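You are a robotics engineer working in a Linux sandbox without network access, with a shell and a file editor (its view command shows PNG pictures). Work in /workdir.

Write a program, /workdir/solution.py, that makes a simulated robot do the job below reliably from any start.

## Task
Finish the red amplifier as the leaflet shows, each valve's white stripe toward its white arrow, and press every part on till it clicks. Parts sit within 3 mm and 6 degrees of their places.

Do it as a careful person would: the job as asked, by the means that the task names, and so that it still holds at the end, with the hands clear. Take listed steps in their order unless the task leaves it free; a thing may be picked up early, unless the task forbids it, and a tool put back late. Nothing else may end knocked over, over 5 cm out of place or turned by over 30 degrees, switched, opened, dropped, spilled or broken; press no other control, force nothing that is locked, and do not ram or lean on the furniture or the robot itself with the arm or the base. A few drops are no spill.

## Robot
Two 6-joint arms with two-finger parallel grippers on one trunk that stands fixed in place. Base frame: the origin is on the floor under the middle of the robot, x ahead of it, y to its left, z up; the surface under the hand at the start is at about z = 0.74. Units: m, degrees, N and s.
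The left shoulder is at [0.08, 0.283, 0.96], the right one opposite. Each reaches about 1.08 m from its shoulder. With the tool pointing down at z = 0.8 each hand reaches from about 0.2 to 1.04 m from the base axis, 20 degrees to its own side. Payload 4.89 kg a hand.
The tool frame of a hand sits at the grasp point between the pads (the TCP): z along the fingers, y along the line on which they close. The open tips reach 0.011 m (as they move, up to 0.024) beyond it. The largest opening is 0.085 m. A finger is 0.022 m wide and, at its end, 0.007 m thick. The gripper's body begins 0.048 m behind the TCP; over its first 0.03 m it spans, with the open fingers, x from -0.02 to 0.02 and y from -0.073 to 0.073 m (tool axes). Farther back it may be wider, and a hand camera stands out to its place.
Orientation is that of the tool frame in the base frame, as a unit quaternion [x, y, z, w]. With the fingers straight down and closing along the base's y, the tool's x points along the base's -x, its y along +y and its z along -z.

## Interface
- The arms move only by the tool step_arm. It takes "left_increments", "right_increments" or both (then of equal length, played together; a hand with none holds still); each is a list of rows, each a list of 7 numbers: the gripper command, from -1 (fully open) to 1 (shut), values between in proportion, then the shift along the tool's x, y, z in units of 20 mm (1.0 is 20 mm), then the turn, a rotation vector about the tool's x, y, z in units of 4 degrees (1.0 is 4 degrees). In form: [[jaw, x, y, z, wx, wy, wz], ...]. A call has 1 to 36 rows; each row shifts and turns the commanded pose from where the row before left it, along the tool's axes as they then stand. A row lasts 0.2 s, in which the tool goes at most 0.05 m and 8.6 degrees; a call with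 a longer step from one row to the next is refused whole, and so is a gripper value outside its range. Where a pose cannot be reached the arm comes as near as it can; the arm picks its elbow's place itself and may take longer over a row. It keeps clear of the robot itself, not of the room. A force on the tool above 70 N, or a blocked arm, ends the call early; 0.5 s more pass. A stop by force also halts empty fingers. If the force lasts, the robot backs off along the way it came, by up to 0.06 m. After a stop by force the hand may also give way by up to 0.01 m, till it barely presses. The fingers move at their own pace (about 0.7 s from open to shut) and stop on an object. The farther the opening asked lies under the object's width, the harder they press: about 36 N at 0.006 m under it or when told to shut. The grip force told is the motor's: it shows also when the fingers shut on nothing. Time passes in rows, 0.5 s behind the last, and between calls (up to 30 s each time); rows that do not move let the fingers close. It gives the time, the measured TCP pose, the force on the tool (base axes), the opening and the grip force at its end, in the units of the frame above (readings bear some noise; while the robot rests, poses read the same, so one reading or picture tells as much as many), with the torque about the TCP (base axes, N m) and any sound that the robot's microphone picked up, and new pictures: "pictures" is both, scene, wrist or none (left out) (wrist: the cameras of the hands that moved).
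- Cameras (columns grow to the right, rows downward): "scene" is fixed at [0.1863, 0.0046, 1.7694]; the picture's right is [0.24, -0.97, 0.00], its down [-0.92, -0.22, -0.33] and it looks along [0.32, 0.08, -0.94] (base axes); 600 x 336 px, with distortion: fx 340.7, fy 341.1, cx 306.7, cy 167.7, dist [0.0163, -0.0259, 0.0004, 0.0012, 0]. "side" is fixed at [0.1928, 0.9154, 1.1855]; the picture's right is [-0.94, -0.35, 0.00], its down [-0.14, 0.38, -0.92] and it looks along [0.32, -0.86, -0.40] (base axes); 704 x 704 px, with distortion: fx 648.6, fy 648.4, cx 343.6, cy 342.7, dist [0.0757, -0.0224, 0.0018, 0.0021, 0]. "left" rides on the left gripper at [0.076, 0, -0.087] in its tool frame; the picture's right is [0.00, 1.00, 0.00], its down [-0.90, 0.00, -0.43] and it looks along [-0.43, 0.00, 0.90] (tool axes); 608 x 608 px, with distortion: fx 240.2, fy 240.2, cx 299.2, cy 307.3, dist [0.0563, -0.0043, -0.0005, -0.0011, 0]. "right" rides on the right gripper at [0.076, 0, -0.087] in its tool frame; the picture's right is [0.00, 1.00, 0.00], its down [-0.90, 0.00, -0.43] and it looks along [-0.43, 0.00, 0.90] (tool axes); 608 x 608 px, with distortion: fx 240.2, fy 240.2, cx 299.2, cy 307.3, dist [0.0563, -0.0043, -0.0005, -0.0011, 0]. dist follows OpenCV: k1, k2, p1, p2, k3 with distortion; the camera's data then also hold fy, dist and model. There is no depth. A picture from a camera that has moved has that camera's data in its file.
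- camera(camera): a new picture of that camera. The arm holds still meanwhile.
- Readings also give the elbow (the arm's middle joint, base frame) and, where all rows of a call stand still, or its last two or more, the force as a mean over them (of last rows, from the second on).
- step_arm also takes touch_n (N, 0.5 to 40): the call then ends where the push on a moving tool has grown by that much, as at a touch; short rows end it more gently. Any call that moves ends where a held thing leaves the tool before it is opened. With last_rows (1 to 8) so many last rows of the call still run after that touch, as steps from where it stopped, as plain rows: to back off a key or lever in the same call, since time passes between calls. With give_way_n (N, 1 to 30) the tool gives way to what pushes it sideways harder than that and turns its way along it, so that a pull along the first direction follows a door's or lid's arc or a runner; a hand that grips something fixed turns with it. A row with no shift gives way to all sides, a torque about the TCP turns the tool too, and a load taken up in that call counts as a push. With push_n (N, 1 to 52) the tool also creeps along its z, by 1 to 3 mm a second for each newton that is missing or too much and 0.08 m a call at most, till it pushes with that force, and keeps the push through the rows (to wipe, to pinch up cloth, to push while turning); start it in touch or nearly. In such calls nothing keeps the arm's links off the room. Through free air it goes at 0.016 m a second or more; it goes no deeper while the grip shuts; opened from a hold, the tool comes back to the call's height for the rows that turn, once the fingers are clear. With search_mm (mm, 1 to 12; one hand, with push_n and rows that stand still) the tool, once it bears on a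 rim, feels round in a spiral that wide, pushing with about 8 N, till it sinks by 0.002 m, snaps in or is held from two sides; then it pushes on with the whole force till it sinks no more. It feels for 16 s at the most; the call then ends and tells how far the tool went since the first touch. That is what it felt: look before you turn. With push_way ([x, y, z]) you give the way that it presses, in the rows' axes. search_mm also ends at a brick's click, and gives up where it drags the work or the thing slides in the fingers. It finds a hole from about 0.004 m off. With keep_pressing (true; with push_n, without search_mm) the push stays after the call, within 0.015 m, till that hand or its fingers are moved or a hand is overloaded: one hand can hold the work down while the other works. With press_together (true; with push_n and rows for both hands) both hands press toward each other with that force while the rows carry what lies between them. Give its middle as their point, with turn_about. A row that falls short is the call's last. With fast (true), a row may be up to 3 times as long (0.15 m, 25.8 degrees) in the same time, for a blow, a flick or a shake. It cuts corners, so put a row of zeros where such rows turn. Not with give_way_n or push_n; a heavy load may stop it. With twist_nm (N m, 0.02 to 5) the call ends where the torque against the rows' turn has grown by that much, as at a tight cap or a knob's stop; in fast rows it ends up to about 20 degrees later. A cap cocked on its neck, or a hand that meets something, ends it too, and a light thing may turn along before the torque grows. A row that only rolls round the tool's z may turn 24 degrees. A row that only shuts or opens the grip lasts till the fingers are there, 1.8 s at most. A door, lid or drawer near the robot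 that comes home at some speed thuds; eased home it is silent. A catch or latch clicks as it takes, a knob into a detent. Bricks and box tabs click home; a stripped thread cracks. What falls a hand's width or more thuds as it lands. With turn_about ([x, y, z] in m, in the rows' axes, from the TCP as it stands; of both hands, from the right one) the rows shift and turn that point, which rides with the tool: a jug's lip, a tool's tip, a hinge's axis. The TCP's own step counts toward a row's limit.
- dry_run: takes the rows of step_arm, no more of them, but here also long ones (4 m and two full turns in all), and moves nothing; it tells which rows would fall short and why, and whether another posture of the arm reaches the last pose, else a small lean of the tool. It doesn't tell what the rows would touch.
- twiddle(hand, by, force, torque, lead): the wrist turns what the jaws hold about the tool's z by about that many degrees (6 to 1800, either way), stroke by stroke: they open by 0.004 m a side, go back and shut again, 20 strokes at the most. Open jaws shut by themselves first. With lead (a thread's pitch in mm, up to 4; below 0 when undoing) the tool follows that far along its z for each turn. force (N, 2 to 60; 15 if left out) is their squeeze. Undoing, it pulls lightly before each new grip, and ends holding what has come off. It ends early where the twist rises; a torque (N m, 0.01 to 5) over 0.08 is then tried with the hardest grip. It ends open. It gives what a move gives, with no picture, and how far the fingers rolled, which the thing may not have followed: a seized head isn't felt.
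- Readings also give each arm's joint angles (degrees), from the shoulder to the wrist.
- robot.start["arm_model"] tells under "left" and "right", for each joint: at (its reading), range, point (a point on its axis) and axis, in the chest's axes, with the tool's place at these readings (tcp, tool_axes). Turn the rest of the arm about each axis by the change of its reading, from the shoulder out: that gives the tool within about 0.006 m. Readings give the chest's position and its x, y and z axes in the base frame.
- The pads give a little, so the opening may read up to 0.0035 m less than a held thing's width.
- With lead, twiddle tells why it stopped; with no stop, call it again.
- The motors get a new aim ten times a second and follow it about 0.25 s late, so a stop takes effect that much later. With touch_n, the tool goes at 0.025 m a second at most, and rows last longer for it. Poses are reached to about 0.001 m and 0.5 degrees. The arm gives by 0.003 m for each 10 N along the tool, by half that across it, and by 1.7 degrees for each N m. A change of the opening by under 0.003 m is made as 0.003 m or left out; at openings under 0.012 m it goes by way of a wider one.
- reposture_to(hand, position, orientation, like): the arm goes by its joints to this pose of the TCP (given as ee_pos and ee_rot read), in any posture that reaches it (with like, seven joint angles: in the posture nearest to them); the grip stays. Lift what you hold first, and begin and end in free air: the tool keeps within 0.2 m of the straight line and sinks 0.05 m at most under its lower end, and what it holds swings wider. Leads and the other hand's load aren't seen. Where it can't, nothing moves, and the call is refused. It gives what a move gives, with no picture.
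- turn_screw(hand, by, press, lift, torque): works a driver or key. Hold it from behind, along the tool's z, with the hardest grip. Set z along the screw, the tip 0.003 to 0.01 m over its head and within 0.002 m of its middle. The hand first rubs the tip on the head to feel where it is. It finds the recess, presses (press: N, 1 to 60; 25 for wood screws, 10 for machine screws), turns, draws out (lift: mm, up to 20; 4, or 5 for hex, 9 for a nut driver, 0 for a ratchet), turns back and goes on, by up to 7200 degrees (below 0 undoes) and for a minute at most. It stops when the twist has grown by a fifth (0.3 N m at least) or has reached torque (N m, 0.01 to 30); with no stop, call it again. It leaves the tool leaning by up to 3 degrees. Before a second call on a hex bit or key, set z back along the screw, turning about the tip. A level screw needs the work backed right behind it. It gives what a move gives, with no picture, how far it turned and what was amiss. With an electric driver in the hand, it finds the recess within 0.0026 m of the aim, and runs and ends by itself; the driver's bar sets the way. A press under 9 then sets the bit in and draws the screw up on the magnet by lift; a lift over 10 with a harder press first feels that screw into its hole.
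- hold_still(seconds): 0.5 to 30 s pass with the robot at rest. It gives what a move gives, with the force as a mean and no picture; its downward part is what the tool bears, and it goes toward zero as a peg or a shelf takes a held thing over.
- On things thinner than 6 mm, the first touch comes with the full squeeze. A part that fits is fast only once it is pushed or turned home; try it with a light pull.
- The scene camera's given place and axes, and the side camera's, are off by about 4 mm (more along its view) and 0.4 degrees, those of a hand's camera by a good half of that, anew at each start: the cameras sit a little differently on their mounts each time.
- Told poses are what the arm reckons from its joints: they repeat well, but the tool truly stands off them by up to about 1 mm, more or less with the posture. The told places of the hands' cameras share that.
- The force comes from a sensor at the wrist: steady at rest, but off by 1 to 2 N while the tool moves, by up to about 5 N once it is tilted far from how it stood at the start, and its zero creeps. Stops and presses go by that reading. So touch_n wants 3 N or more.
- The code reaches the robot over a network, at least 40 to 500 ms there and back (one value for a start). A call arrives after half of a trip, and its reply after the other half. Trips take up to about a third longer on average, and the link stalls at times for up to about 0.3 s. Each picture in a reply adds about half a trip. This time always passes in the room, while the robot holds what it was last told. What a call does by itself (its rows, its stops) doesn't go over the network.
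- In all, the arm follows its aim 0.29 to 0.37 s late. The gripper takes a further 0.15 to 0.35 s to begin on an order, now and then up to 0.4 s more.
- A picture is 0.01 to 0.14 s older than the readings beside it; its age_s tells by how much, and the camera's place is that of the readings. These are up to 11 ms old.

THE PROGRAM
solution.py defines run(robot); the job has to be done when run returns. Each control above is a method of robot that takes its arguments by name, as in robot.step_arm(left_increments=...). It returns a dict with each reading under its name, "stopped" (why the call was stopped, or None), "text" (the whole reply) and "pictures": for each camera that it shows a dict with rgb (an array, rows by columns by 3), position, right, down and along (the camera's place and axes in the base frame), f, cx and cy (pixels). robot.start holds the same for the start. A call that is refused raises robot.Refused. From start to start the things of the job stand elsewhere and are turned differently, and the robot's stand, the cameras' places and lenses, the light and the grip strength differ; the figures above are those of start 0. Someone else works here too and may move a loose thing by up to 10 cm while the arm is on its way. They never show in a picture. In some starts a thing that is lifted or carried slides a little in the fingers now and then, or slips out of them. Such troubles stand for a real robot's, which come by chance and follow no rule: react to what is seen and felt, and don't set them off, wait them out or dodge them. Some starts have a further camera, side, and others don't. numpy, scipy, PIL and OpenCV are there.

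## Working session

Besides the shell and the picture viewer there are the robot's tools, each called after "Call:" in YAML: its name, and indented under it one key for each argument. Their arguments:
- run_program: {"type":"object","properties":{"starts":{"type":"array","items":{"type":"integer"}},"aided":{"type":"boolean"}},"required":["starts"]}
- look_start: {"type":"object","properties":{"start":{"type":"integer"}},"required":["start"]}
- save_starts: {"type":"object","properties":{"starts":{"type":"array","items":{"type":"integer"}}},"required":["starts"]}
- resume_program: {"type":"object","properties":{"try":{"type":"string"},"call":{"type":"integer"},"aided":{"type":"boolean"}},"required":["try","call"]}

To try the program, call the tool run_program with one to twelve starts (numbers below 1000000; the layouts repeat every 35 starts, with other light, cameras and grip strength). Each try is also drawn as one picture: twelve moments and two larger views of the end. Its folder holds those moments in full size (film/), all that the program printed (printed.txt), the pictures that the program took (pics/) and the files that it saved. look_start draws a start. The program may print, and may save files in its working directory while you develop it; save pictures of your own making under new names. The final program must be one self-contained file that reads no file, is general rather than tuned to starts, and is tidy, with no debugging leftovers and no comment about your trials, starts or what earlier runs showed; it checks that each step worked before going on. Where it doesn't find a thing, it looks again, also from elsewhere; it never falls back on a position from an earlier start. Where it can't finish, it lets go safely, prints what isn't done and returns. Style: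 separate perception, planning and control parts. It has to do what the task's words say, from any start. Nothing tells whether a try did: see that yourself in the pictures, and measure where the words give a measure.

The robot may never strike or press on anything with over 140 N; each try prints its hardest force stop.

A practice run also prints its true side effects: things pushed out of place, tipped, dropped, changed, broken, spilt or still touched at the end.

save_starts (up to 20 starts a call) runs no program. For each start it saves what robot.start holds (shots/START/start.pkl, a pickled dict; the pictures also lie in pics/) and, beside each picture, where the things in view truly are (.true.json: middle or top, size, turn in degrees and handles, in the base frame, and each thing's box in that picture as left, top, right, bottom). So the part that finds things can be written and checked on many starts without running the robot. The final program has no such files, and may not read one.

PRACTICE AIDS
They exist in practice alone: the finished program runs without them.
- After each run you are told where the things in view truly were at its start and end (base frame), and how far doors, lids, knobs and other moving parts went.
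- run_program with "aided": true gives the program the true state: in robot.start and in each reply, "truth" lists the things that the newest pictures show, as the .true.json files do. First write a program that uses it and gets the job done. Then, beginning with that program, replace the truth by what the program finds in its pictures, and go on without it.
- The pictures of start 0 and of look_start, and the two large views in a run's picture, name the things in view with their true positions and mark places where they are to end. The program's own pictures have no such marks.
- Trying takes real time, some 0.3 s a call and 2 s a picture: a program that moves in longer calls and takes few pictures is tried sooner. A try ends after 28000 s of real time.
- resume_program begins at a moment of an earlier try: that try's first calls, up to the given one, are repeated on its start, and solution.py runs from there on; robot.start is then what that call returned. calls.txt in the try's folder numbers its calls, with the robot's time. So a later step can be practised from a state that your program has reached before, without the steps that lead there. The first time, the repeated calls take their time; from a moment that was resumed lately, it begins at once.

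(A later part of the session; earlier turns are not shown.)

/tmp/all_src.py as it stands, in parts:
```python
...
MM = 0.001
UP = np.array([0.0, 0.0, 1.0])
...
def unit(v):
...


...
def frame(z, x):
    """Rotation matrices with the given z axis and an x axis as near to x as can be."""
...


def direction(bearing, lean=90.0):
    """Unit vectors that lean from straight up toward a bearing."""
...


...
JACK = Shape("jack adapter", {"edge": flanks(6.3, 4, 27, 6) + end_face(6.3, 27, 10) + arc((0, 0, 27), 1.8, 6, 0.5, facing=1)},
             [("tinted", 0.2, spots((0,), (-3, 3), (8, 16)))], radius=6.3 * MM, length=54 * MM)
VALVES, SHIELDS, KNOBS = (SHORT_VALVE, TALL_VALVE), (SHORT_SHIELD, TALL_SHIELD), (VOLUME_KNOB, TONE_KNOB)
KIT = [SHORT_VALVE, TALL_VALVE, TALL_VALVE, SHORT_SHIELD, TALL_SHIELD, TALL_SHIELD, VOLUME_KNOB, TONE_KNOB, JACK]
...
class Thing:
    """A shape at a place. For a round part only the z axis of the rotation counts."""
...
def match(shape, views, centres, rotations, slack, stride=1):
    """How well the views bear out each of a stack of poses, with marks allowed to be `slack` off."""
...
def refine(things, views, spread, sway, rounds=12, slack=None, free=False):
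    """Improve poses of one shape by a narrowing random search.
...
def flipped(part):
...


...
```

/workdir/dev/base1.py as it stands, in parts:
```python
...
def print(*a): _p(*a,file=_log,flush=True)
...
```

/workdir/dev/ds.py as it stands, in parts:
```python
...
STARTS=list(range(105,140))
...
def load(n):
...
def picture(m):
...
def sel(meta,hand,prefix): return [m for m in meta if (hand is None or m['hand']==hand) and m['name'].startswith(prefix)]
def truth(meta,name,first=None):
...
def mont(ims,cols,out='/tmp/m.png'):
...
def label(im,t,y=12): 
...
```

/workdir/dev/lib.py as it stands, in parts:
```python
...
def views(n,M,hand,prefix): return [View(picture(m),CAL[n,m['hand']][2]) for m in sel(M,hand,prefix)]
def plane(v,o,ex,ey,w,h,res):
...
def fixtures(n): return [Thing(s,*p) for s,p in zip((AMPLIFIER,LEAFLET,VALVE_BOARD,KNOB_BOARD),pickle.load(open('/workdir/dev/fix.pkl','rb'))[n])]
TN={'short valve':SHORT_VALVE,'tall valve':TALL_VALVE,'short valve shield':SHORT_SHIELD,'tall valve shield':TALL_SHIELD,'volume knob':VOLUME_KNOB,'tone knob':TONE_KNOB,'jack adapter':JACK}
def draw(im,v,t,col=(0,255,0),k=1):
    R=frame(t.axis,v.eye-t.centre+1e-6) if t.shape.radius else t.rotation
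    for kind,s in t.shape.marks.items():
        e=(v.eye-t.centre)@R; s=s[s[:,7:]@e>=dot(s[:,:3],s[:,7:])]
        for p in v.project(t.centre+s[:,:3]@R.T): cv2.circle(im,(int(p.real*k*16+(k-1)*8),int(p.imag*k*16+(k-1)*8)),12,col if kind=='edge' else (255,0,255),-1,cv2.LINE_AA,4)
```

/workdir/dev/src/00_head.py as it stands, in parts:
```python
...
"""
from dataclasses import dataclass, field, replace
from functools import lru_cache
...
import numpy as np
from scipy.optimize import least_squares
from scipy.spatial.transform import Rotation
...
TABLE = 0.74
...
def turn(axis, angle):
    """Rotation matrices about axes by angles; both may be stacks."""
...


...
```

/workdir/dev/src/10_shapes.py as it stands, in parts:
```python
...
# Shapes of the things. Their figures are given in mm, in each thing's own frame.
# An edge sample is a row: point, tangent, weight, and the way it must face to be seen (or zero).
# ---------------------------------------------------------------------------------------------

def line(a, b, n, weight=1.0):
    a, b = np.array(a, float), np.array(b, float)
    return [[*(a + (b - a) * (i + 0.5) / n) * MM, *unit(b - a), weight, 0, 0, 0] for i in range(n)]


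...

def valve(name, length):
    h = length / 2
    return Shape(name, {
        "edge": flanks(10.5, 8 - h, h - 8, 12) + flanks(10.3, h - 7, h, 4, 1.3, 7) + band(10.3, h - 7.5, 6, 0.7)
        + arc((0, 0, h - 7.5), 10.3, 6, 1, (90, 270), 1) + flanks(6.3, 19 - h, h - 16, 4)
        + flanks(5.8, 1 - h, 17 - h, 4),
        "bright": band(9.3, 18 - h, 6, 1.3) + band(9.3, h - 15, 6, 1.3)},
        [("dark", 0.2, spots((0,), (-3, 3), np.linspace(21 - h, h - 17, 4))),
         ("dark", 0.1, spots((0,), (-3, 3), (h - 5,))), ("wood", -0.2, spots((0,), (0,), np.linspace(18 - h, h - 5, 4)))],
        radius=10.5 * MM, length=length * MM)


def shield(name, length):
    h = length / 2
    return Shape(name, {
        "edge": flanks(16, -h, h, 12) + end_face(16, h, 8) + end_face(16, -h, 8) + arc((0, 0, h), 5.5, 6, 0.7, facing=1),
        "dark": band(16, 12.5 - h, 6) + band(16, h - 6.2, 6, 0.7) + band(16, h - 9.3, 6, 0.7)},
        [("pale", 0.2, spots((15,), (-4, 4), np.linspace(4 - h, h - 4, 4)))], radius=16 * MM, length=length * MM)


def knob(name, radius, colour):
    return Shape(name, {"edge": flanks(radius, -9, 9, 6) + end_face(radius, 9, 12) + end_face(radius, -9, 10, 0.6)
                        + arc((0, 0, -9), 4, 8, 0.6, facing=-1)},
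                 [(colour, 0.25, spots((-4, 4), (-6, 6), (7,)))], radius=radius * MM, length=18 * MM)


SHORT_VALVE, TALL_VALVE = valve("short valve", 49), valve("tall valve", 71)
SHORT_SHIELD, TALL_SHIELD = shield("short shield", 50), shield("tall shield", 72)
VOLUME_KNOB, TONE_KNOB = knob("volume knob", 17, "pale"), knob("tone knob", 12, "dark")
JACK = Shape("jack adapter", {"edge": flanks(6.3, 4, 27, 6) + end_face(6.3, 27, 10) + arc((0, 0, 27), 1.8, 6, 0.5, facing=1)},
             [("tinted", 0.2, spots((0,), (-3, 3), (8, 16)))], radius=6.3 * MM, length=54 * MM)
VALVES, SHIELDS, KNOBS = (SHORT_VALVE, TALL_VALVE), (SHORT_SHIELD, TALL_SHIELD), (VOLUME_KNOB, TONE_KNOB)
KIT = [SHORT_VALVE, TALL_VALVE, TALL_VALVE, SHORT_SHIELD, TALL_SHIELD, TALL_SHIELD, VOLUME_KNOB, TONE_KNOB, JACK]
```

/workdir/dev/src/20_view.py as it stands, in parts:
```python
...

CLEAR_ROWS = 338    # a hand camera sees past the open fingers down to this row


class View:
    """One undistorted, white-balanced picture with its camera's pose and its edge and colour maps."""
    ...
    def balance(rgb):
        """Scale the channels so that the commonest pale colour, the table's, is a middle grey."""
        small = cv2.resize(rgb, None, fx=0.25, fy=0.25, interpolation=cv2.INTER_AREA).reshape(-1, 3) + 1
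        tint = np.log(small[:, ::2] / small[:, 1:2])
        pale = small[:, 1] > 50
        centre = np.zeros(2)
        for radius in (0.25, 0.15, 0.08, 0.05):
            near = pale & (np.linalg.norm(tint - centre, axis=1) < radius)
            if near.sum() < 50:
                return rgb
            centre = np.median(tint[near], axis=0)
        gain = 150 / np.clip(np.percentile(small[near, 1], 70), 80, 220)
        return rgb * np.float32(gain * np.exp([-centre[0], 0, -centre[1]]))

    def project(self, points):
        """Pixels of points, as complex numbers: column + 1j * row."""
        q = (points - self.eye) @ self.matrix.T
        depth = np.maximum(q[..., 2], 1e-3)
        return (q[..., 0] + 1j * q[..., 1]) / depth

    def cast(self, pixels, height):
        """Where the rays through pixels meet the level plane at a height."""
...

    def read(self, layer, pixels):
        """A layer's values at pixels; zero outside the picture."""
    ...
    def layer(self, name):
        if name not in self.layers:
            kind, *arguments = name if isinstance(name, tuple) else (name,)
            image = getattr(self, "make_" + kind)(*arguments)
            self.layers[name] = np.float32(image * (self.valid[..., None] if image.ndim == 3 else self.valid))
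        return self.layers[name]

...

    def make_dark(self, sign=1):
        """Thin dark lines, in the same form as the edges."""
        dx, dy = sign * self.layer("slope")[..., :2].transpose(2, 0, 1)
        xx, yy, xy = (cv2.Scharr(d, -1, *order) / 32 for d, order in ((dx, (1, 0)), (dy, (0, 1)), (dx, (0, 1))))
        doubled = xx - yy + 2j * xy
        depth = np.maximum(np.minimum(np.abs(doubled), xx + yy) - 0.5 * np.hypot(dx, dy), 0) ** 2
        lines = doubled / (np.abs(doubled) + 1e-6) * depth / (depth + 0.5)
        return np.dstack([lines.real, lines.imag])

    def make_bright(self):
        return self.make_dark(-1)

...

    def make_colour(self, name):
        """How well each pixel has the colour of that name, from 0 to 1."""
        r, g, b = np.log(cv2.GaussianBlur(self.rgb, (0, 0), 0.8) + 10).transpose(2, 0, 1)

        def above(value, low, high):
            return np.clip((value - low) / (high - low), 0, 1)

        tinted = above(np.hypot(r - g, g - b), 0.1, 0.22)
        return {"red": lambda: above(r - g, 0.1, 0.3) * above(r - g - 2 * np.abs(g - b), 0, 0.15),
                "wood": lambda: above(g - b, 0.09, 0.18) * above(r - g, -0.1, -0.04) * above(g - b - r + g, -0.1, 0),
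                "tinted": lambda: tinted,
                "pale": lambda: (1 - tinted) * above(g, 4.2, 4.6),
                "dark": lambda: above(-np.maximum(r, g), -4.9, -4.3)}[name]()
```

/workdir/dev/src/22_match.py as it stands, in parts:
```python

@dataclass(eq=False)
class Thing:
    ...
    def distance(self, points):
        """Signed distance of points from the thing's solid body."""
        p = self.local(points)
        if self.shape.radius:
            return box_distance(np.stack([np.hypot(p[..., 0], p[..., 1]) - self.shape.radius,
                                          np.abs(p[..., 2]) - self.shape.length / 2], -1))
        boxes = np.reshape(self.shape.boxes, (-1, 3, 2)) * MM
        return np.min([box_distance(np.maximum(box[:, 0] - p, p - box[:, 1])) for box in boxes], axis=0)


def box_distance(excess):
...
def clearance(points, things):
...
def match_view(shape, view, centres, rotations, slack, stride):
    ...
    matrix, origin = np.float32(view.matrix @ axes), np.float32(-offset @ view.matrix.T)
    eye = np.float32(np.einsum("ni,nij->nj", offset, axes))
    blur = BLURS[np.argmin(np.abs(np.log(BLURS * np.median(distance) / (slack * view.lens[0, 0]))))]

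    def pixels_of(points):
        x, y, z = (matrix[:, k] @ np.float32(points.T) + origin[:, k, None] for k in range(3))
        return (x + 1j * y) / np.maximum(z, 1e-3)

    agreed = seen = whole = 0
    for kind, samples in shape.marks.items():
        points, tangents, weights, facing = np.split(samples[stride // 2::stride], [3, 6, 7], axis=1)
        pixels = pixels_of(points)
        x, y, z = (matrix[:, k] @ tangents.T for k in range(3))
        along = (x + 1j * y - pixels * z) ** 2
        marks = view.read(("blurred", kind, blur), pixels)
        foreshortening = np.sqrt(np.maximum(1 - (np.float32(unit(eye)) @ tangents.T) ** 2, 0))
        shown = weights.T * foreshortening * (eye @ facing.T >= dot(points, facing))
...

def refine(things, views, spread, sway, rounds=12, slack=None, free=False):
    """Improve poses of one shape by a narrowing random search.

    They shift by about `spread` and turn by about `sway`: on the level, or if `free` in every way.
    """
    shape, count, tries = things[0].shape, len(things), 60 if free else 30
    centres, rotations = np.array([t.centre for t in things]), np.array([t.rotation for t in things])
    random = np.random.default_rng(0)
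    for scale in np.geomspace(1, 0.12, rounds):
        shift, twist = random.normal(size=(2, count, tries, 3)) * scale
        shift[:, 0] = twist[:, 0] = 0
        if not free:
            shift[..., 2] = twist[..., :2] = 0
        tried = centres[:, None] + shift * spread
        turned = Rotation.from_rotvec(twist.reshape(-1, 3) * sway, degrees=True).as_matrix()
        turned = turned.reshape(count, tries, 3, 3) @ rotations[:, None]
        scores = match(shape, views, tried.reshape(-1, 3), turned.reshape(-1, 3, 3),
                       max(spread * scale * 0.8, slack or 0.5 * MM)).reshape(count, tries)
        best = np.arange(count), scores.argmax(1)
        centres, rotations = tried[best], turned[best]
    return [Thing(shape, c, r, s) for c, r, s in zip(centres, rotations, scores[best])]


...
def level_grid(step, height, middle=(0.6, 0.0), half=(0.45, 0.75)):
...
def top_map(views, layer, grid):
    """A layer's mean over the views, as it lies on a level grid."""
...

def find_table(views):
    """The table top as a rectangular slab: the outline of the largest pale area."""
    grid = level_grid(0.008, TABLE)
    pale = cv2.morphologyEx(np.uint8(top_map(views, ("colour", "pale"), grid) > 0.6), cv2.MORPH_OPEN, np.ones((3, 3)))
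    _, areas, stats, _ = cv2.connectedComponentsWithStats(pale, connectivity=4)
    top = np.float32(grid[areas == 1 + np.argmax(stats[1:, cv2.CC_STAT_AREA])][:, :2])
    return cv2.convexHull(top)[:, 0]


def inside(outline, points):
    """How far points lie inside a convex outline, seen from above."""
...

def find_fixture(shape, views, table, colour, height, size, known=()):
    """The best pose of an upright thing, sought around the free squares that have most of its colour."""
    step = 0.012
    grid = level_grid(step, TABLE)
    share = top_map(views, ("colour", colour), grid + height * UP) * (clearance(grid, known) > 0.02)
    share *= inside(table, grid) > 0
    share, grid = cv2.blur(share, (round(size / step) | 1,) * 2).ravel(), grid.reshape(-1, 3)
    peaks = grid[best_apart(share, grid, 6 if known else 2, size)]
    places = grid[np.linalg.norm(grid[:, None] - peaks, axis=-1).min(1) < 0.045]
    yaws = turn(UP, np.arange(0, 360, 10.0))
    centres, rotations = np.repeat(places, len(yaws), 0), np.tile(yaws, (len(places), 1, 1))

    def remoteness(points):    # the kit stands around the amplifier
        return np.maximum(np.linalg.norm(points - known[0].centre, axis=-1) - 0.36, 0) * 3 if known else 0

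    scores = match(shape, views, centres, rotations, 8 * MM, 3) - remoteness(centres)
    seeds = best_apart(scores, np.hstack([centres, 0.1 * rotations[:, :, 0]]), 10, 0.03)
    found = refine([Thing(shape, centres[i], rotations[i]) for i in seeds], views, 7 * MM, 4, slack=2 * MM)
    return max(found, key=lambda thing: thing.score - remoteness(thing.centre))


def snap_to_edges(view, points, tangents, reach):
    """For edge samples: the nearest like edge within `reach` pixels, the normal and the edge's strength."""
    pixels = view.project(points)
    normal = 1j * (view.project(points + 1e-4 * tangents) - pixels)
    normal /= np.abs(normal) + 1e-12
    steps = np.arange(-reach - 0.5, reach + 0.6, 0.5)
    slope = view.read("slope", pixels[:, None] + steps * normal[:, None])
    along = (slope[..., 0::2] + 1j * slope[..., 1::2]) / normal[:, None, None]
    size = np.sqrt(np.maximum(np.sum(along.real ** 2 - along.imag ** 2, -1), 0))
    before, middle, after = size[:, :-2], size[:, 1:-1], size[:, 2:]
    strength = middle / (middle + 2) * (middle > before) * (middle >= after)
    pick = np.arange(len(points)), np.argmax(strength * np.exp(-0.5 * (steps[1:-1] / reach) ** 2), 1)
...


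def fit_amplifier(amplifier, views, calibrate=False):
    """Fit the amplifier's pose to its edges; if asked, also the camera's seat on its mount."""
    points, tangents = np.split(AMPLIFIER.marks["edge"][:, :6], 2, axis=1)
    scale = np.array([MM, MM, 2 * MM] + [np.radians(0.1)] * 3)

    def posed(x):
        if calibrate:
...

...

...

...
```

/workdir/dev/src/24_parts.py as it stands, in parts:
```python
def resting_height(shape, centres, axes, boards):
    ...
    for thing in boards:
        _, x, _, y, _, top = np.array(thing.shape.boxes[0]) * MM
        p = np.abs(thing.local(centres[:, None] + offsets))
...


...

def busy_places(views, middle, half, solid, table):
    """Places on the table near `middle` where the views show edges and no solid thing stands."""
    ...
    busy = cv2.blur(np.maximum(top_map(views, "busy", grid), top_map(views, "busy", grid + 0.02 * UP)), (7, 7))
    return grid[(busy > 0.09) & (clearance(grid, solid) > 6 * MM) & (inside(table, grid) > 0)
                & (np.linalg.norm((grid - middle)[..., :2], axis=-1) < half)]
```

```bash
cd /workdir/dev; python - <<'E'
s=open('src/20_view.py').read()
s=s.replace('''        return rgb * np.float32(gain * np.exp([-centre[0], 0, -centre[1]]))''','''        even = rgb * np.float32(gain * np.exp([-centre[0], 0, -centre[1]]))
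        glare = np.clip((rgb - 235) / 15, 0, 1)
        return even + glare * (even.max(-1, keepdims=True) - even)''').replace("pale = small[:, 1] > 50","pale = (small[:, 1] > 50) & (small.max(1) < 240)").replace("80, 220)","80, 200)")
open('src/20_view.py','w').write(s)
E
cat > t13.py <<'E'
# true poses
from lib import *
from multiprocessing import Pool
def job(n):
    M=load(n); out=[]
    for k,s in TN.items():
        hand='left' if s in VALVES+SHIELDS else 'right'; m0=sel(M,hand,'mid')[0]
        vs=views(n,M,hand,'close|'+k+'|')+views(n,M,hand,'mid')
        for T in truth(M,k,m0):
            c=np.array(T['centre']); tl=T['tilt']
            if s is JACK: c[2]=0.779
            ax=direction(np.arange(0,360,3.),tl) if tl>2 else UP[None]
            R=frame(ax,[0.6,0.7,0.3]); sc=match(s,vs,np.tile(c,(len(R),1)),R,1.2*MM); i=sc.argmax()
            seeds=[Thing(s,c,R[i])]; 
            if abs(tl-90)<8: seeds.append(flipped(seeds[0]))
            r=refine(seeds,vs,0.7*MM,2,slack=0.7*MM,free=True); r.sort(key=lambda t:-t.score)
            out.append(dict(name=s.name,centre=r[0].centre,R=r[0].rotation,score=r[0].score,margin=r[0].score-r[-1].score,T=T,k=k))
    return out
cv2.setNumThreads(1)
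r=dict(zip(STARTS,Pool(2).map(job,STARTS,1))); pickle.dump(r,open('true.pkl','wb'))
for nm in dict.fromkeys(s.name for s in KIT):
    P=[p for n in r for p in r[n] if p['name']==nm]
    d=np.array([p['centre']-p['T']['centre'] for p in P])*1000
    print(nm,len(P),'score',np.percentile([p['score'] for p in P],[0,10,50]).round(2),'margin',np.percentile([p['margin'] for p in P if p['margin']>0] or [0],[0,10,50]).round(2),'d',d.mean(0).round(1),d.std(0).round(1))
E
export OMP_NUM_THREADS=1 OPENBLAS_NUM_THREADS=1; time python t13.py
cat > t14.py <<'E'
from lib import *
import sys
TR=pickle.load(open('true.pkl','rb')); SH={s.name:s for s in KIT}
def strip(v,t,w=0.04,h=0.09,res=0.0007):
    R=frame(t.axis,v.eye-t.centre); im,va=plane(v,t.centre,R[:,1],R[:,2],w,h,res); return np.clip(im*1.3,0,255).astype('u1'),va
ims=[]
for n in STARTS:
    M=load(n)
    for p in TR[n]:
        if sys.argv[1] not in p['name']: continue
        t=Thing(SH[p['name']],p['centre'],p['R']); vs=views(n,M,None,'close|'+p['k']+'|')
        v=max(vs,key=lambda v:np.linalg.norm(np.cross(unit(v.eye-t.centre),t.axis))/np.linalg.norm(v.eye-t.centre))
        ims.append(label(strip(v,t)[0],n))
mont(ims,27)
E
python t14.py valve
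```

```text
short valve 35 score [0.32 0.45 0.57] margin [0.02 0.06 0.14] d [ 0.1 -0.2  0.5] [0.8 0.7 1.4]
tall valve 70 score [0.31 0.39 0.58] margin [0.01 0.08 0.17] d [-0.  -0.1  0.5] [0.6 0.8 1. ]
short shield 35 score [0.56 0.59 0.69] margin [0.04 0.05 0.09] d [ 0.1 -0.1  0.1] [0.5 0.6 0.5]
tall shield 70 score [0.57 0.63 0.71] margin [0.04 0.06 0.09] d [-0.  -0.   0.1] [0.5 0.6 0.4]
volume knob 35 score [0.65 0.8  0.85] margin [0. 0. 0.] d [-0.1 -0.2 -0.5] [0.6 0.5 0.5]
tone knob 35 score [0.69 0.73 0.79] margin [0.   0.   0.01] d [ 0.2 -0.1 -1.1] [0.5 0.5 0.6]
jack adapter 35 score [0.73 0.77 0.81] margin [0. 0. 0.] d [-0.2 -0.2  0. ] [0.6 0.6 0.4]
real	3m31.526s
user	6m21.928s
sys	0m22.770s
```

View /tmp/m.png

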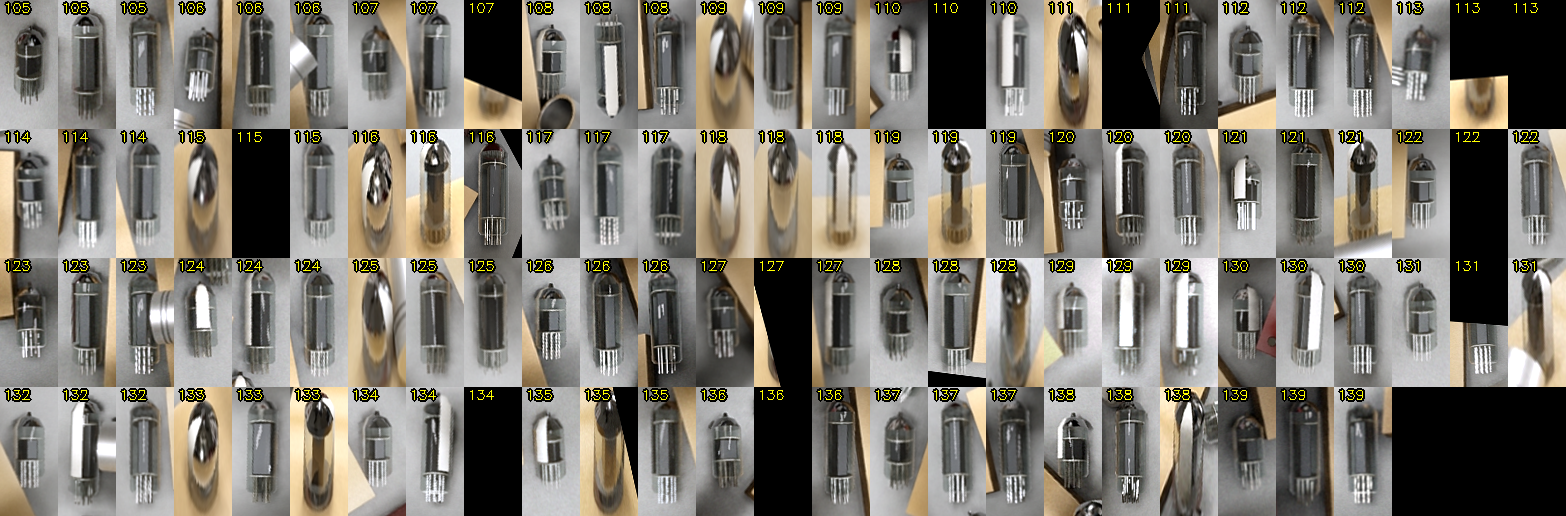

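```bash
cd /workdir/dev; cp -r src src_old; python - <<'E'
s=open('src/10_shapes.py').read()
head=s[:s.index('@dataclass(eq=False)')]
head=head.replace('''# An edge sample is a row: point, tangent, weight, and the way it must face to be seen (or zero).''','''# A sample is a row: point, tangent, and the way along z that it must face to be seen (or zero).''')
head=head[:head.index('def line(')]
s=head+'''def line(a, b, n):
    a, b = np.array(a, float), np.array(b, float)
    return [[*(a + (b - a) * (i + 0.5) / n) * MM, *unit(b - a), 0] for i in range(n)]


def polygon(corners, z, n):
    return [s for a, b in zip(corners, [*corners[1:], corners[0]]) for s in line((*a, z), (*b, z), n)]


def rectangle(x0, x1, y0, y1, z, n):
    return polygon([(x0, y0), (x1, y0), (x1, y1), (x0, y1)], z, n)


def arc(centre, radius, n, span=(0, 360), facing=0):
    angles = span[0] + (np.arange(n) + 0.5) / n * (span[1] - span[0])
    return [[*(centre + radius * direction(a)) * MM, *direction(a + 90), facing] for a in angles]


def spots(xs, ys, zs, facing=0):
    return [[*np.multiply(point, MM), 0, 0, 0, facing] for point in product(xs, ys, zs)]


class Shape:
    """What a thing looks like and what room it takes.

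    A cue is (layer of the picture, weight seen side-on, weight seen along z, samples). A fixture is made of
    boxes (x0, x1, y0, y1, z0, z1). A round part has a radius and a length; its z runs from foot to head.
    """

    def __init__(self, name, cues, boxes=(), radius=0.0, length=0.0):
        self.name, self.radius, self.length = name, radius * MM, length * MM
        self.boxes = np.reshape(boxes, (-1, 3, 2)) * MM
        self.cues = {}
        for layer, side_on, end_on, samples in cues:
            rows = [[*sample, side_on / len(samples), end_on / len(samples)] for sample in samples]
            self.cues[layer] = np.float32([*self.cues.get(layer, []), *rows])


def fixture(name, edges, colours, boxes):
    return Shape(name, [(layer, weight, weight, samples) for layer, weight, samples in [("edge", 1.1, edges), *colours]],
                 boxes)


DECK, RIM = 43, 55.5
SOCKET_X, SOCKET_Y, CONTROL_Y = (-64, 0, 64), 7, -51

AMPLIFIER = fixture(
    "amplifier",
    rectangle(-105, 105, -90, 90, DECK, 20)
    + [s for x, y in product((-97, 97), (-82, 82)) for s in arc((x, y, 44.6), 2.5, 8)]
    + [s for x in SOCKET_X for s in polygon([(x, -10.3), (x - 4, -18.9), (x + 4, -18.9)], 43.3, 3)]
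    + [s for x in SOCKET_X for s in arc((x, SOCKET_Y, RIM), 13.1, 16)]
    + [s for x in SOCKET_X[:2] for s in arc((x, CONTROL_Y, 45.8), 6.35, 6, span=(-30, 330))]
    + arc((64, CONTROL_Y, 45.7), 8.7, 16),
    [("red", 1.0, spots((-92, -32, 32, 92), (-62, -25, 25), [DECK])),
     ("red", -0.5, spots((-60, -20, 20, 60), (60, 72), [88]))],
    [(-105, 105, -90, 90, 0, DECK), (-78, 78, 48, 88, 0, 88), (-77, 77, -6, 20, 0, RIM), (-72, 72, -58, -44, 0, 57)])


def board(name, x, y, z, edges, boxes):
    around = spots((-x - 12, x + 12), (-70, 0, 70), [z]) + spots((-40, 0, 40), (-y - 12, y + 12), [z])
    return fixture(name, rectangle(-x, x, -y, y, z, 16) + edges,
                   [("wood", 0.7, spots(np.linspace(8 - x, x - 8, 4), np.linspace(8 - y, y - 8, 5), [z])),
                    ("wood", -0.7, around)], [(-x, x, -y, y, 0, z)] + boxes)


VALVE_BOARD = board("valve board", 70, 105, 14, [s for y in (-70, 0, 70) for s in arc((-35, y, 14), 7, 6)], [])
KNOB_BOARD = board("knob board", 60, 100, 10, rectangle(-20, 20, 50, 90, 42, 5), [(-20, 20, 50, 90, 0, 42)])


def leaflet():
    """A card that leans back by 30 degrees. Its origin lies under its lowest middle picture."""
    lean = turn([1, 0, 0], 60)

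    def on_card(samples):
        return [[*(lean @ s[:3] - [0, 0.02, 0]), *(lean @ s[3:6]), 0] for s in samples]

    return fixture("leaflet", on_card(rectangle(-210, 210, 3, 305, 0, 16) + rectangle(96, 175.5, 14, 82, 0, 5)),
                   [("red", 1, on_card(spots((-150, -125, -15, 10, 120, 145), (28, 115, 203), [0]))),
                    ("red", -1, on_card(spots((-195, -70, 75, 195), (28, 115, 203), [0])))],
                   [(-210, 210, z * 0.577 - 21, 175, 0, z + 19) for z in range(0, 265, 19)])


LEAFLET = leaflet()


# A round part is drawn as seen from its +x side.

def flanks(radius, z0, z1, n, taper=0.0):
    return [s for side in (-1, 1) for s in line((0, side * radius, z0), (0, side * (radius - taper), z1), n)]


def near_arcs(radius, zs, n):
    return [s for z in zs for s in arc((0, 0, z), radius, n, (-75, 75))]


def far_arc(radius, z, n):
    return arc((0, 0, z), radius, n, (90, 270), np.sign(z))


'''
open('src/10_shapes.py','w').write(s)

open('src/12_parts.py','w').write('''def valve(name, length):
    h = length / 2
    plate = np.linspace(22 - h, h - 19, 4)
    return Shape(name, [
        ("edge", 0.20, 0.20, flanks(10.5, 8 - h, h - 8, 8)),
        ("edge", 0.10, 0.10, flanks(10.3, h - 7.5, h - 3, 2, 2.5) + flanks(7.8, h - 3, h, 2, 5.5)),
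        ("edge", 0.05, 0.10, near_arcs(10, [h - 7.5], 6)),
        ("edge", 0.05, 0.10, far_arc(10.3, h - 7.5, 6)),
        ("edge", 0.10, 0.10, flanks(6.3, 19 - h, h - 16, 4)),
        ("edge", 0.05, 0.05, flanks(5.8, 1 - h, 17 - h, 3)),
        ("edge", 0.05, 0.00, flanks(2, 1 - h, 17 - h, 3)),
        ("edge", 0.00, 0.00, near_arcs(10, [7 - h], 6)),
        ("edge", 0.00, 0.00, near_arcs(6, [-h], 4)),
        ("edge", 0.00, 0.00, near_arcs(9.3, [19 - h], 4)),
        ("edge", -0.10, 0.00, near_arcs(9, plate, 2)),
        ("edge", -0.10, -0.10, flanks(10.5, h + 3, h + 16, 2) + flanks(6, h + 5, h + 16, 2)),
        ("edge", -0.10, -0.10, flanks(10.5, -h - 16, -h - 3, 2) + flanks(6, -h - 16, -h - 3, 2)),
        ("bright line", 0.10, 0.05, near_arcs(9.3, [18 - h], 6)),
        ("bright line", 0.10, 0.05, near_arcs(9.3, [h - 15], 6)),
        ("bright line", 0.05, 0.00, flanks(5.5, 1 - h, 17 - h, 3) + flanks(2, 1 - h, 17 - h, 3)),
        ("dark line", 0.00, 0.00, line((0, 0, h), (0, 0, h + 3.5), 2)),
        ("dark line", 0.00, 0.00, flanks(3.5, 1 - h, 17 - h, 3)),
        ("dark", 0.15, 0.10, spots([3], (-4, 0, 4), plate)),
        ("dark", 0.05, 0.15, spots([2], (-5, 0, 5), (h - 6, h - 3))),
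        ("dark", 0.00, 0.00, spots([0], (-3, 3), (4 - h, 9 - h, 14 - h))),
        ("dark", -0.05, -0.05, spots([0], (-17, 17), plate)),
        ("dark", -0.05, -0.05, spots([0], (-4, 4), (h + 10, -h - 7))),
        ("busy", 0.10, 0.10, spots([0], (-4, 4), (4 - h, 12 - h))),
        ("busy", 0.10, 0.10, spots([0], (-4, 4), (h - 12, h - 4))),
        ("busy", 0.00, 0.00, spots([0], (-4, 4), plate)),
        ("busy", -0.05, -0.05, spots([0], (-20, 20), plate) + spots([0], (-4, 4), (h + 13, -h - 10))),
        ("tinted", -0.15, -0.05, spots([0], (-3, 3), plate)),
        ("tinted", -0.10, -0.10, spots([0], (-3, 3), (h - 7, h - 3))),
        ("seen", 0.00, 0.00, spots([0], [0], [0])),
    ], radius=10.5, length=length)


def shield(name, length):
    h = length / 2
    plain = np.linspace(17 - h, h - 14, 4)
    return Shape(name, [
        ("edge", 0.30, 0.30, flanks(16, -h, h, 10)),
        ("edge", 0.10, 0.10, near_arcs(16, [h], 8)),
        ("edge", 0.10, 0.10, far_arc(16, h, 8)),
        ("edge", 0.10, 0.10, near_arcs(16, [-h], 8)),
        ("edge", 0.10, 0.10, far_arc(16, -h, 8)),
        ("edge", 0.05, 0.10, arc((0, 0, h), 5.5, 6, facing=1)),
        ("edge", -0.10, 0.00, near_arcs(16, plain, 3)),
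        ("edge", 0.05, 0.00, line((15, -5, 14 - h), (15, -5, h - 11), 3) + line((15, 5, 14 - h), (15, 5, h - 11), 3)),
        ("edge", -0.10, -0.10, flanks(16, h + 3, h + 16, 2) + flanks(16, -h - 16, -h - 3, 2)),
        ("dark line", 0.10, 0.05, near_arcs(16, [12.5 - h], 6)),
        ("dark line", 0.10, 0.05, near_arcs(16, (h - 6.2, h - 9.3), 6)),
        ("dark line", -0.05, 0.00, near_arcs(16, (5 - h, 8 - h), 4)),
        ("dark line", -0.05, 0.00, near_arcs(16, [h - 14], 6)),
        ("bright line", 0.00, 0.00, near_arcs(16, [h - 7.7], 6)),
        ("pale", 0.15, 0.10, spots([15], (-6, 0, 6), np.linspace(4 - h, h - 3, 4))),
        ("tinted", -0.05, -0.05, spots([15], (-6, 0, 6), np.linspace(4 - h, h - 3, 4))),
        ("dark", 0.00, 0.05, spots((-2, 2), [0], [h], 1)),
        ("dark", 0.00, 0.05, spots((-7, 7), (-7, 7), [-h], -1)),
        ("dark", 0.00, -0.05, spots((-7, 7), (-7, 7), [h], 1)),
        ("busy", 0.00, 0.00, spots([15], (-5, 5), (h - 8, 12 - h))),
        ("busy", 0.00, 0.00, spots([0], (-25, 25), plain)),
        ("seen", 0.00, 0.00, spots([0], [0], [0])),
    ], radius=16, length=length)


def knob(name, radius, colour):
    inner = (-0.45 * radius, 0.45 * radius)
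    return Shape(name, [
        ("edge", 0.30, 0.20, flanks(radius, -9, 9, 5)),
        ("edge", 0.20, 0.30, near_arcs(radius, [9], 10)),
        ("edge", 0.20, 0.30, far_arc(radius, 9, 10)),
        ("edge", 0.15, 0.20, near_arcs(radius, [-9], 10)),
        ("edge", 0.15, 0.20, far_arc(radius, -9, 10)),
        ("edge", 0.10, 0.10, arc((0, 0, -9), 4, 8, facing=-1)),
        ("edge", -0.10, -0.10, arc((0, 0, 9), 4, 8, facing=1)),
        (colour, 0.15, 0.25, spots(inner, inner, [7])),
        (colour, 0.10, 0.00, spots([0.8 * radius], inner, (-4, 4))),
        ("tinted", -0.05, -0.05, spots(inner, inner, [7])),
        ("busy", -0.05, -0.10, spots((-3, 3), (-3, 3), [9], 1)),
        ("busy", 0.05, 0.05, spots((-3, 3), (-3, 3), [-9], -1)),
        ("seen", 0.00, 0.00, spots([0], [0], [0])),
    ], radius=radius, length=18)


SHORT_VALVE, TALL_VALVE = valve("short valve", 49), valve("tall valve", 71)
SHORT_SHIELD, TALL_SHIELD = shield("short shield", 50), shield("tall shield", 72)
VOLUME_KNOB, TONE_KNOB = knob("volume knob", 17, "pale"), knob("tone knob", 12, "dark")
JACK = Shape("jack adapter", [
    ("edge", 0.9, 0.9, flanks(6.3, 4, 27, 6) + near_arcs(6.3, [27], 10) + far_arc(6.3, 27, 10)),
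    ("edge", 0.1, 0.1, arc((0, 0, 27), 1.8, 6, facing=1)),
    ("tinted", 0.2, 0.2, spots([0], (-3, 3), (8, 16))),
], radius=6.3, length=54)
VALVES, SHIELDS, KNOBS = (SHORT_VALVE, TALL_VALVE), (SHORT_SHIELD, TALL_SHIELD), (VOLUME_KNOB, TONE_KNOB)
KIT = [SHORT_VALVE, TALL_VALVE, TALL_VALVE, SHORT_SHIELD, TALL_SHIELD, TALL_SHIELD, VOLUME_KNOB, TONE_KNOB, JACK]
''')

s=open('src/20_view.py').read()
s=s.replace('''    def project(self, points):''','''    def without(self, things):
        """This view with the parts of the picture that show the given things blanked out."""
        rows, columns = np.mgrid[1.5:self.valid.shape[0]:4, 1.5:self.valid.shape[1]:4]
        points = self.cast(columns + 1j * rows, TABLE + MM)
        back, free = unit(self.eye - points), np.ones(rows.shape, bool)
        for _ in range(8):
            gap = clearance(points, things)
            free &= gap > 3 * MM
            points += back * np.clip(gap, 8 * MM, 0.04)[..., None]
        view = copy(self)
        view.valid = self.valid * (cv2.resize(np.float32(free), self.valid.shape[::-1]) > 0.5)
        view.layers = {"slope": self.layer("slope")}
        return view

    def project(self, points):''')
s=s.replace('''            image = getattr(self, "make_" + kind)(*arguments)
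''','''            image = self.colour(kind) if kind in COLOURS else getattr(self, "make_" + kind.replace(" ", "_"))(*arguments)
''')
s=s.replace('def make_dark(','def make_dark_line(').replace('def make_bright(','def make_bright_line(').replace('self.make_dark(-1)','self.make_dark_line(-1)').replace('def make_colour(','def colour(')
s=s.replace('''CLEAR_ROWS = 338    # a hand camera sees past the open fingers down to this row
''','''CLEAR_ROWS = 338    # a hand camera sees past the open fingers down to this row
LINES = ("edge", "dark line", "bright line")
COLOURS = ("red", "wood", "tinted", "pale", "dark", "brown")
''')
s=s.replace('''                "tinted": lambda: tinted,''','''                "brown": lambda: above(r - b, 0, 0.1) * above(-g, -4.6, -4.4),
                "tinted": lambda: tinted,''')
open('src/20_view.py','w').write(s)
s=open('src/00_head.py').read().replace('from dataclasses import dataclass, field, replace','from copy import copy\nfrom dataclasses import dataclass, replace').replace('from scipy.optimize','from scipy.ndimage import distance_transform_edt, map_coordinates\nfrom scipy.optimize')
open('src/00_head.py','w').write(s)

s=open('src/22_match.py').read()
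s=s.replace('''        boxes = np.reshape(self.shape.boxes, (-1, 3, 2)) * MM
        return np.min([box_distance(np.maximum(box[:, 0] - p, p - box[:, 1])) for box in boxes], axis=0)
''','''        return np.min([box_distance(np.maximum(box[:, 0] - p, p - box[:, 1])) for box in self.shape.boxes], axis=0)


class Patch:
    """An area of a level grid, as a solid that stands `height` over the table."""

    def __init__(self, grid, area, height):
        self.corner, self.step, self.top = grid[0, 0, :2], grid[1, 0, 0] - grid[0, 0, 0], TABLE + height
        self.gap = np.where(area, 0.5 - distance_transform_edt(area), distance_transform_edt(~area) - 0.5) * self.step
        self.gap += not area.any()

    def distance(self, points):
        cells = np.moveaxis((points[..., :2] - self.corner) / self.step, -1, 0)
        gap = map_coordinates(self.gap, cells.reshape(2, -1), order=1, mode="nearest").reshape(cells.shape[1:])
        return box_distance(np.stack([gap, points[..., 2] - self.top], -1))
''')
a=s.index('    agreed = seen = whole = 0'); b=s.index('def refine(')
s=s[:a]+'''    sight = np.float32(unit(eye))
    scores = seen = count = 0
    for layer, samples in shape.cues.items():
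        every = stride if len(samples) > 8 * stride else 1
        points, tangents, facing, weights = np.split(samples[every // 2::every], [3, 6, 7], axis=1)
        pixels = pixels_of(points)
        if layer in LINES:
            x, y, z = (matrix[:, k] @ tangents.T for k in range(3))
            along = (x + 1j * y - pixels * z) ** 2
            marks = view.read(("blurred", layer, blur), pixels)
            values = -(marks[..., 0] * along.real + marks[..., 1] * along.imag) / (np.abs(along) + 1e-9)
            values *= np.sqrt(np.maximum(1 - (sight @ tangents.T) ** 2, 0))
        else:
            values = view.read(layer, pixels)
        scores += every * (values * (eye[:, 2:] * facing.T >= points[:, 2] * facing.T)) @ weights
        if layer == "edge":
            seen = view.read("seen", pixels).mean(1)
    end_on = sight[:, 2] ** 2
    return (scores[:, 0] * (1 - end_on) + scores[:, 1] * end_on) / np.maximum(seen, 0.5), seen ** 3 / distance


'''+s[b:]
s=s.replace('scores = seen = count = 0','scores = seen = 0')
s=s.replace('top_map(views, ("colour", "pale"), grid)','top_map(views, "pale", grid)').replace('top_map(views, ("colour", colour), grid','top_map(views, colour, grid')
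s=s.replace('AMPLIFIER.marks["edge"]','AMPLIFIER.cues["edge"]')
s=s.replace('''def snap_to_edges(''','''def find_clutter(views):
    """Where no part lies: the floor beyond the table's edge, and other work that stands on the table."""
    grid = level_grid(6 * MM, TABLE)

    def broad(area):
        area = cv2.morphologyEx(np.uint8(area), cv2.MORPH_OPEN, np.ones((3, 3)))
        area = cv2.morphologyEx(area, cv2.MORPH_CLOSE, np.ones((3, 3)))
        return cv2.morphologyEx(area, cv2.MORPH_OPEN, np.ones((11, 11))) > 0

    tinted, brown, dark, seen = (top_map(views, layer, grid + 0.01 * UP) for layer in ("tinted", "brown", "dark", "seen"))
    goods = broad((tinted > 0.5) & (brown < 0.5))
    return [Patch(grid, broad((brown > 0.5) | (dark > 0.9)) & ~goods, 0), Patch(grid, goods, 0.04)]


def snap_to_edges(''')
open('src/22_match.py','w').write(s)
s=open('src/24_parts.py').read().replace('np.array(thing.shape.boxes[0]) * MM','thing.shape.boxes[0].ravel()')
open('src/24_parts.py','w').write(s)
s=open('lib.py').read()
s=s[:s.index('def draw(')]+'''def draw(im,v,t,col=(0,255,0),k=1):
    R=frame(t.axis,v.eye-t.centre+1e-6) if t.shape.radius else t.rotation
    s=t.shape.cues['edge']; e=(v.eye-t.centre)@R; s=s[(s[:,6]*e[2]>=s[:,2]*s[:,6])&(s[:,7]>0)]
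    for p in v.project(t.centre+s[:,:3]@R.T): cv2.circle(im,(int(p.real*k*16+(k-1)*8),int(p.imag*k*16+(k-1)*8)),12,col,-1,cv2.LINE_AA,4)
SH={s.name:s for s in KIT}
'''
open('lib.py','w').write(s)
E
cat > t10.py <<'E'
from lib import *
ims=[]
for n in STARTS[::2]+[118]:
    M=load(n); vs=views(n,M,None,'high'); F=fixtures(n); t=time.time()
    ms=[v.without(F) for v in vs]; C=find_clutter(ms); t=time.time()-t
    g=level_grid(0.005,TABLE)
    px=[v.project(g) for v in vs]
    seen=sum(v.read('seen',p) for v,p in zip(vs,px))
    im=sum(cv2.remap(v.rgb*v.valid[...,None],p.real.astype('f4'),p.imag.astype('f4'),1) for v,p in zip(vs,px))/np.maximum(seen,.5)[...,None]
    for c,col in zip(C,((0,255,0),(255,0,255))):
        d=c.distance(g-0.01*UP); im[(d<0.003)&(d>-0.003)]=col
    ims+=[label(np.clip(im[::-1,::-1,::-1],0,255).astype('u1')[20:],n)]
print(t)
mont(ims,5)
E
python t10.py
```

```text
1.859149694442749
```

View /tmp/m.png

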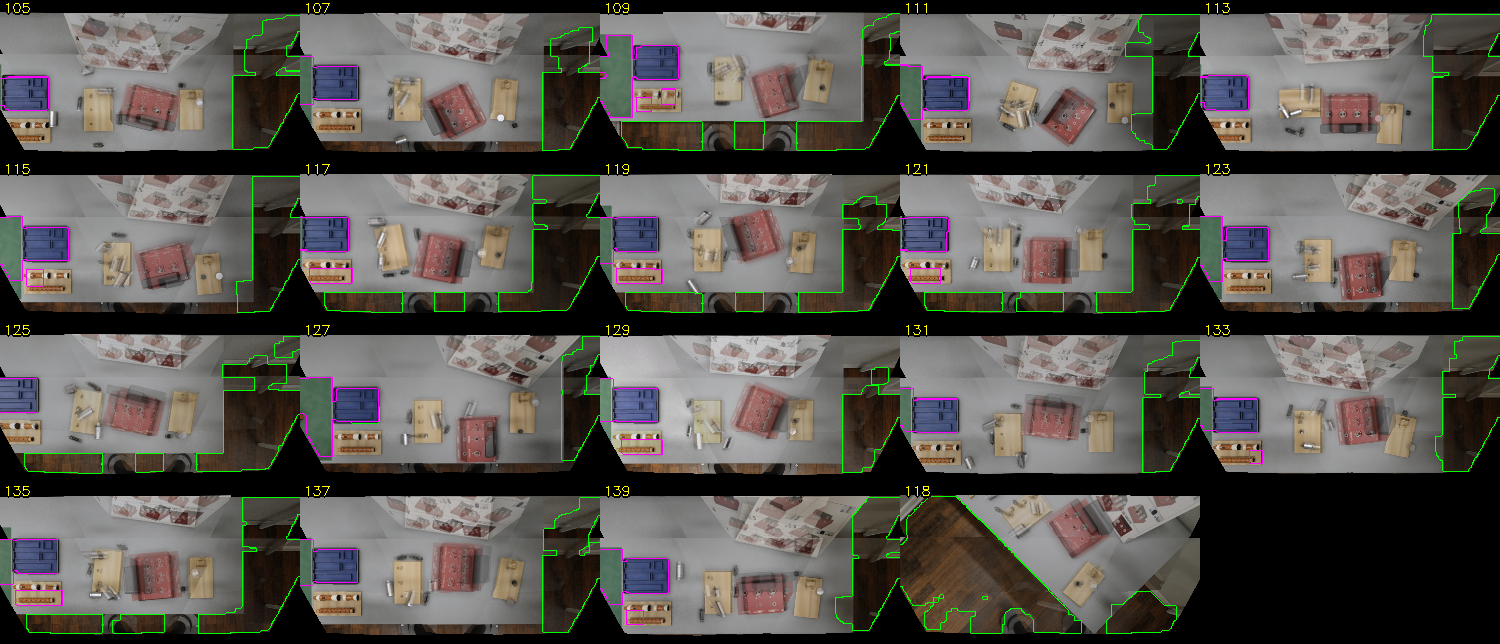

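```bash
cd /workdir/dev; python - <<'E'
s=open('src/22_match.py').read()
a=s.index('def find_table('); b=s.index('def find_fixture(')
s=s[:a]+'''def find_floor(views):
    """The area beyond the table's edges: straight cuts that part what looks like floor from what looks like table."""
    step = 5 * MM
    grid = level_grid(step, TABLE)
    evidence = top_map(views, "brown", grid) - 0.5 * top_map(views, "pale", grid) - 0.1 * top_map(views, "seen", grid)
    floor = np.zeros(evidence.shape, bool)
    for _ in range(3):
        cuts = []
        for bearing in range(360):
            depth = np.int32((2 - grid @ direction(bearing)) / step + 0.5)
            gains = np.cumsum(np.bincount(depth[~floor], evidence[~floor]))
            cuts.append((gains.max(), bearing, gains.argmax()))
        gain, bearing, depth = max(cuts)
        if gain > 100:
            floor |= (2 - grid @ direction(bearing)) / step < depth + 0.5
    return Patch(grid, floor, 0)


def find_clutter(views):
    """Other work that stands on the table, from views in which all known things are blanked out."""
    grid = level_grid(6 * MM, TABLE)
    area = np.uint8(top_map(views, "tinted", grid + 0.01 * UP) > 0.5)
    for operation, size in ((cv2.MORPH_OPEN, 2), (cv2.MORPH_CLOSE, 7), (cv2.MORPH_OPEN, 11)):
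        area = cv2.morphologyEx(area, operation, cv2.getStructuringElement(cv2.MORPH_RECT, (size | 1,) * 2))
    return Patch(grid, area > 0, 0.04)


'''+s[b:]
a=s.index('def find_clutter(views):\n    """Where'); b=s.index('def snap_to_edges(')
s=s[:a]+s[b:]
s=s.replace('def find_fixture(shape, views, table,','def find_fixture(shape, views, floor,').replace('share *= inside(table, grid) > 0','share *= floor.distance(grid) > 0')
s=s.replace('(cv2.MORPH_OPEN, 2)','(cv2.MORPH_OPEN, 3)').replace('cv2.getStructuringElement(cv2.MORPH_RECT, (size | 1,) * 2)','np.ones((size, size))')
open('src/22_match.py','w').write(s)
s=open('src/20_view.py').read()
s=s.replace('above(r - b, 0, 0.1) * above(-g, -4.6, -4.4)','above(r - b, 0.1, 0.25) * above(-r, -4.9, -4.7) * above(g - b, 0, 0.05)')
open('src/20_view.py','w').write(s)
s=open('src/24_parts.py').read()
s=s.replace('solid, table):','solid):').replace(' & (inside(table, grid) > 0)','')
open('src/24_parts.py','w').write(s)
E
sed -i 's/ms=\[v.without(F) for v in vs\]; C=find_clutter(ms)/fl=find_floor(vs); ms=[v.without(F+[fl]) for v in vs]; C=[fl,find_clutter(ms)]/; s/d=c.distance(g-0.01\*UP)/d=c.distance(g-0.1*UP)/' t10.py; python t10.py
```

```text
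4.55687141418457
```

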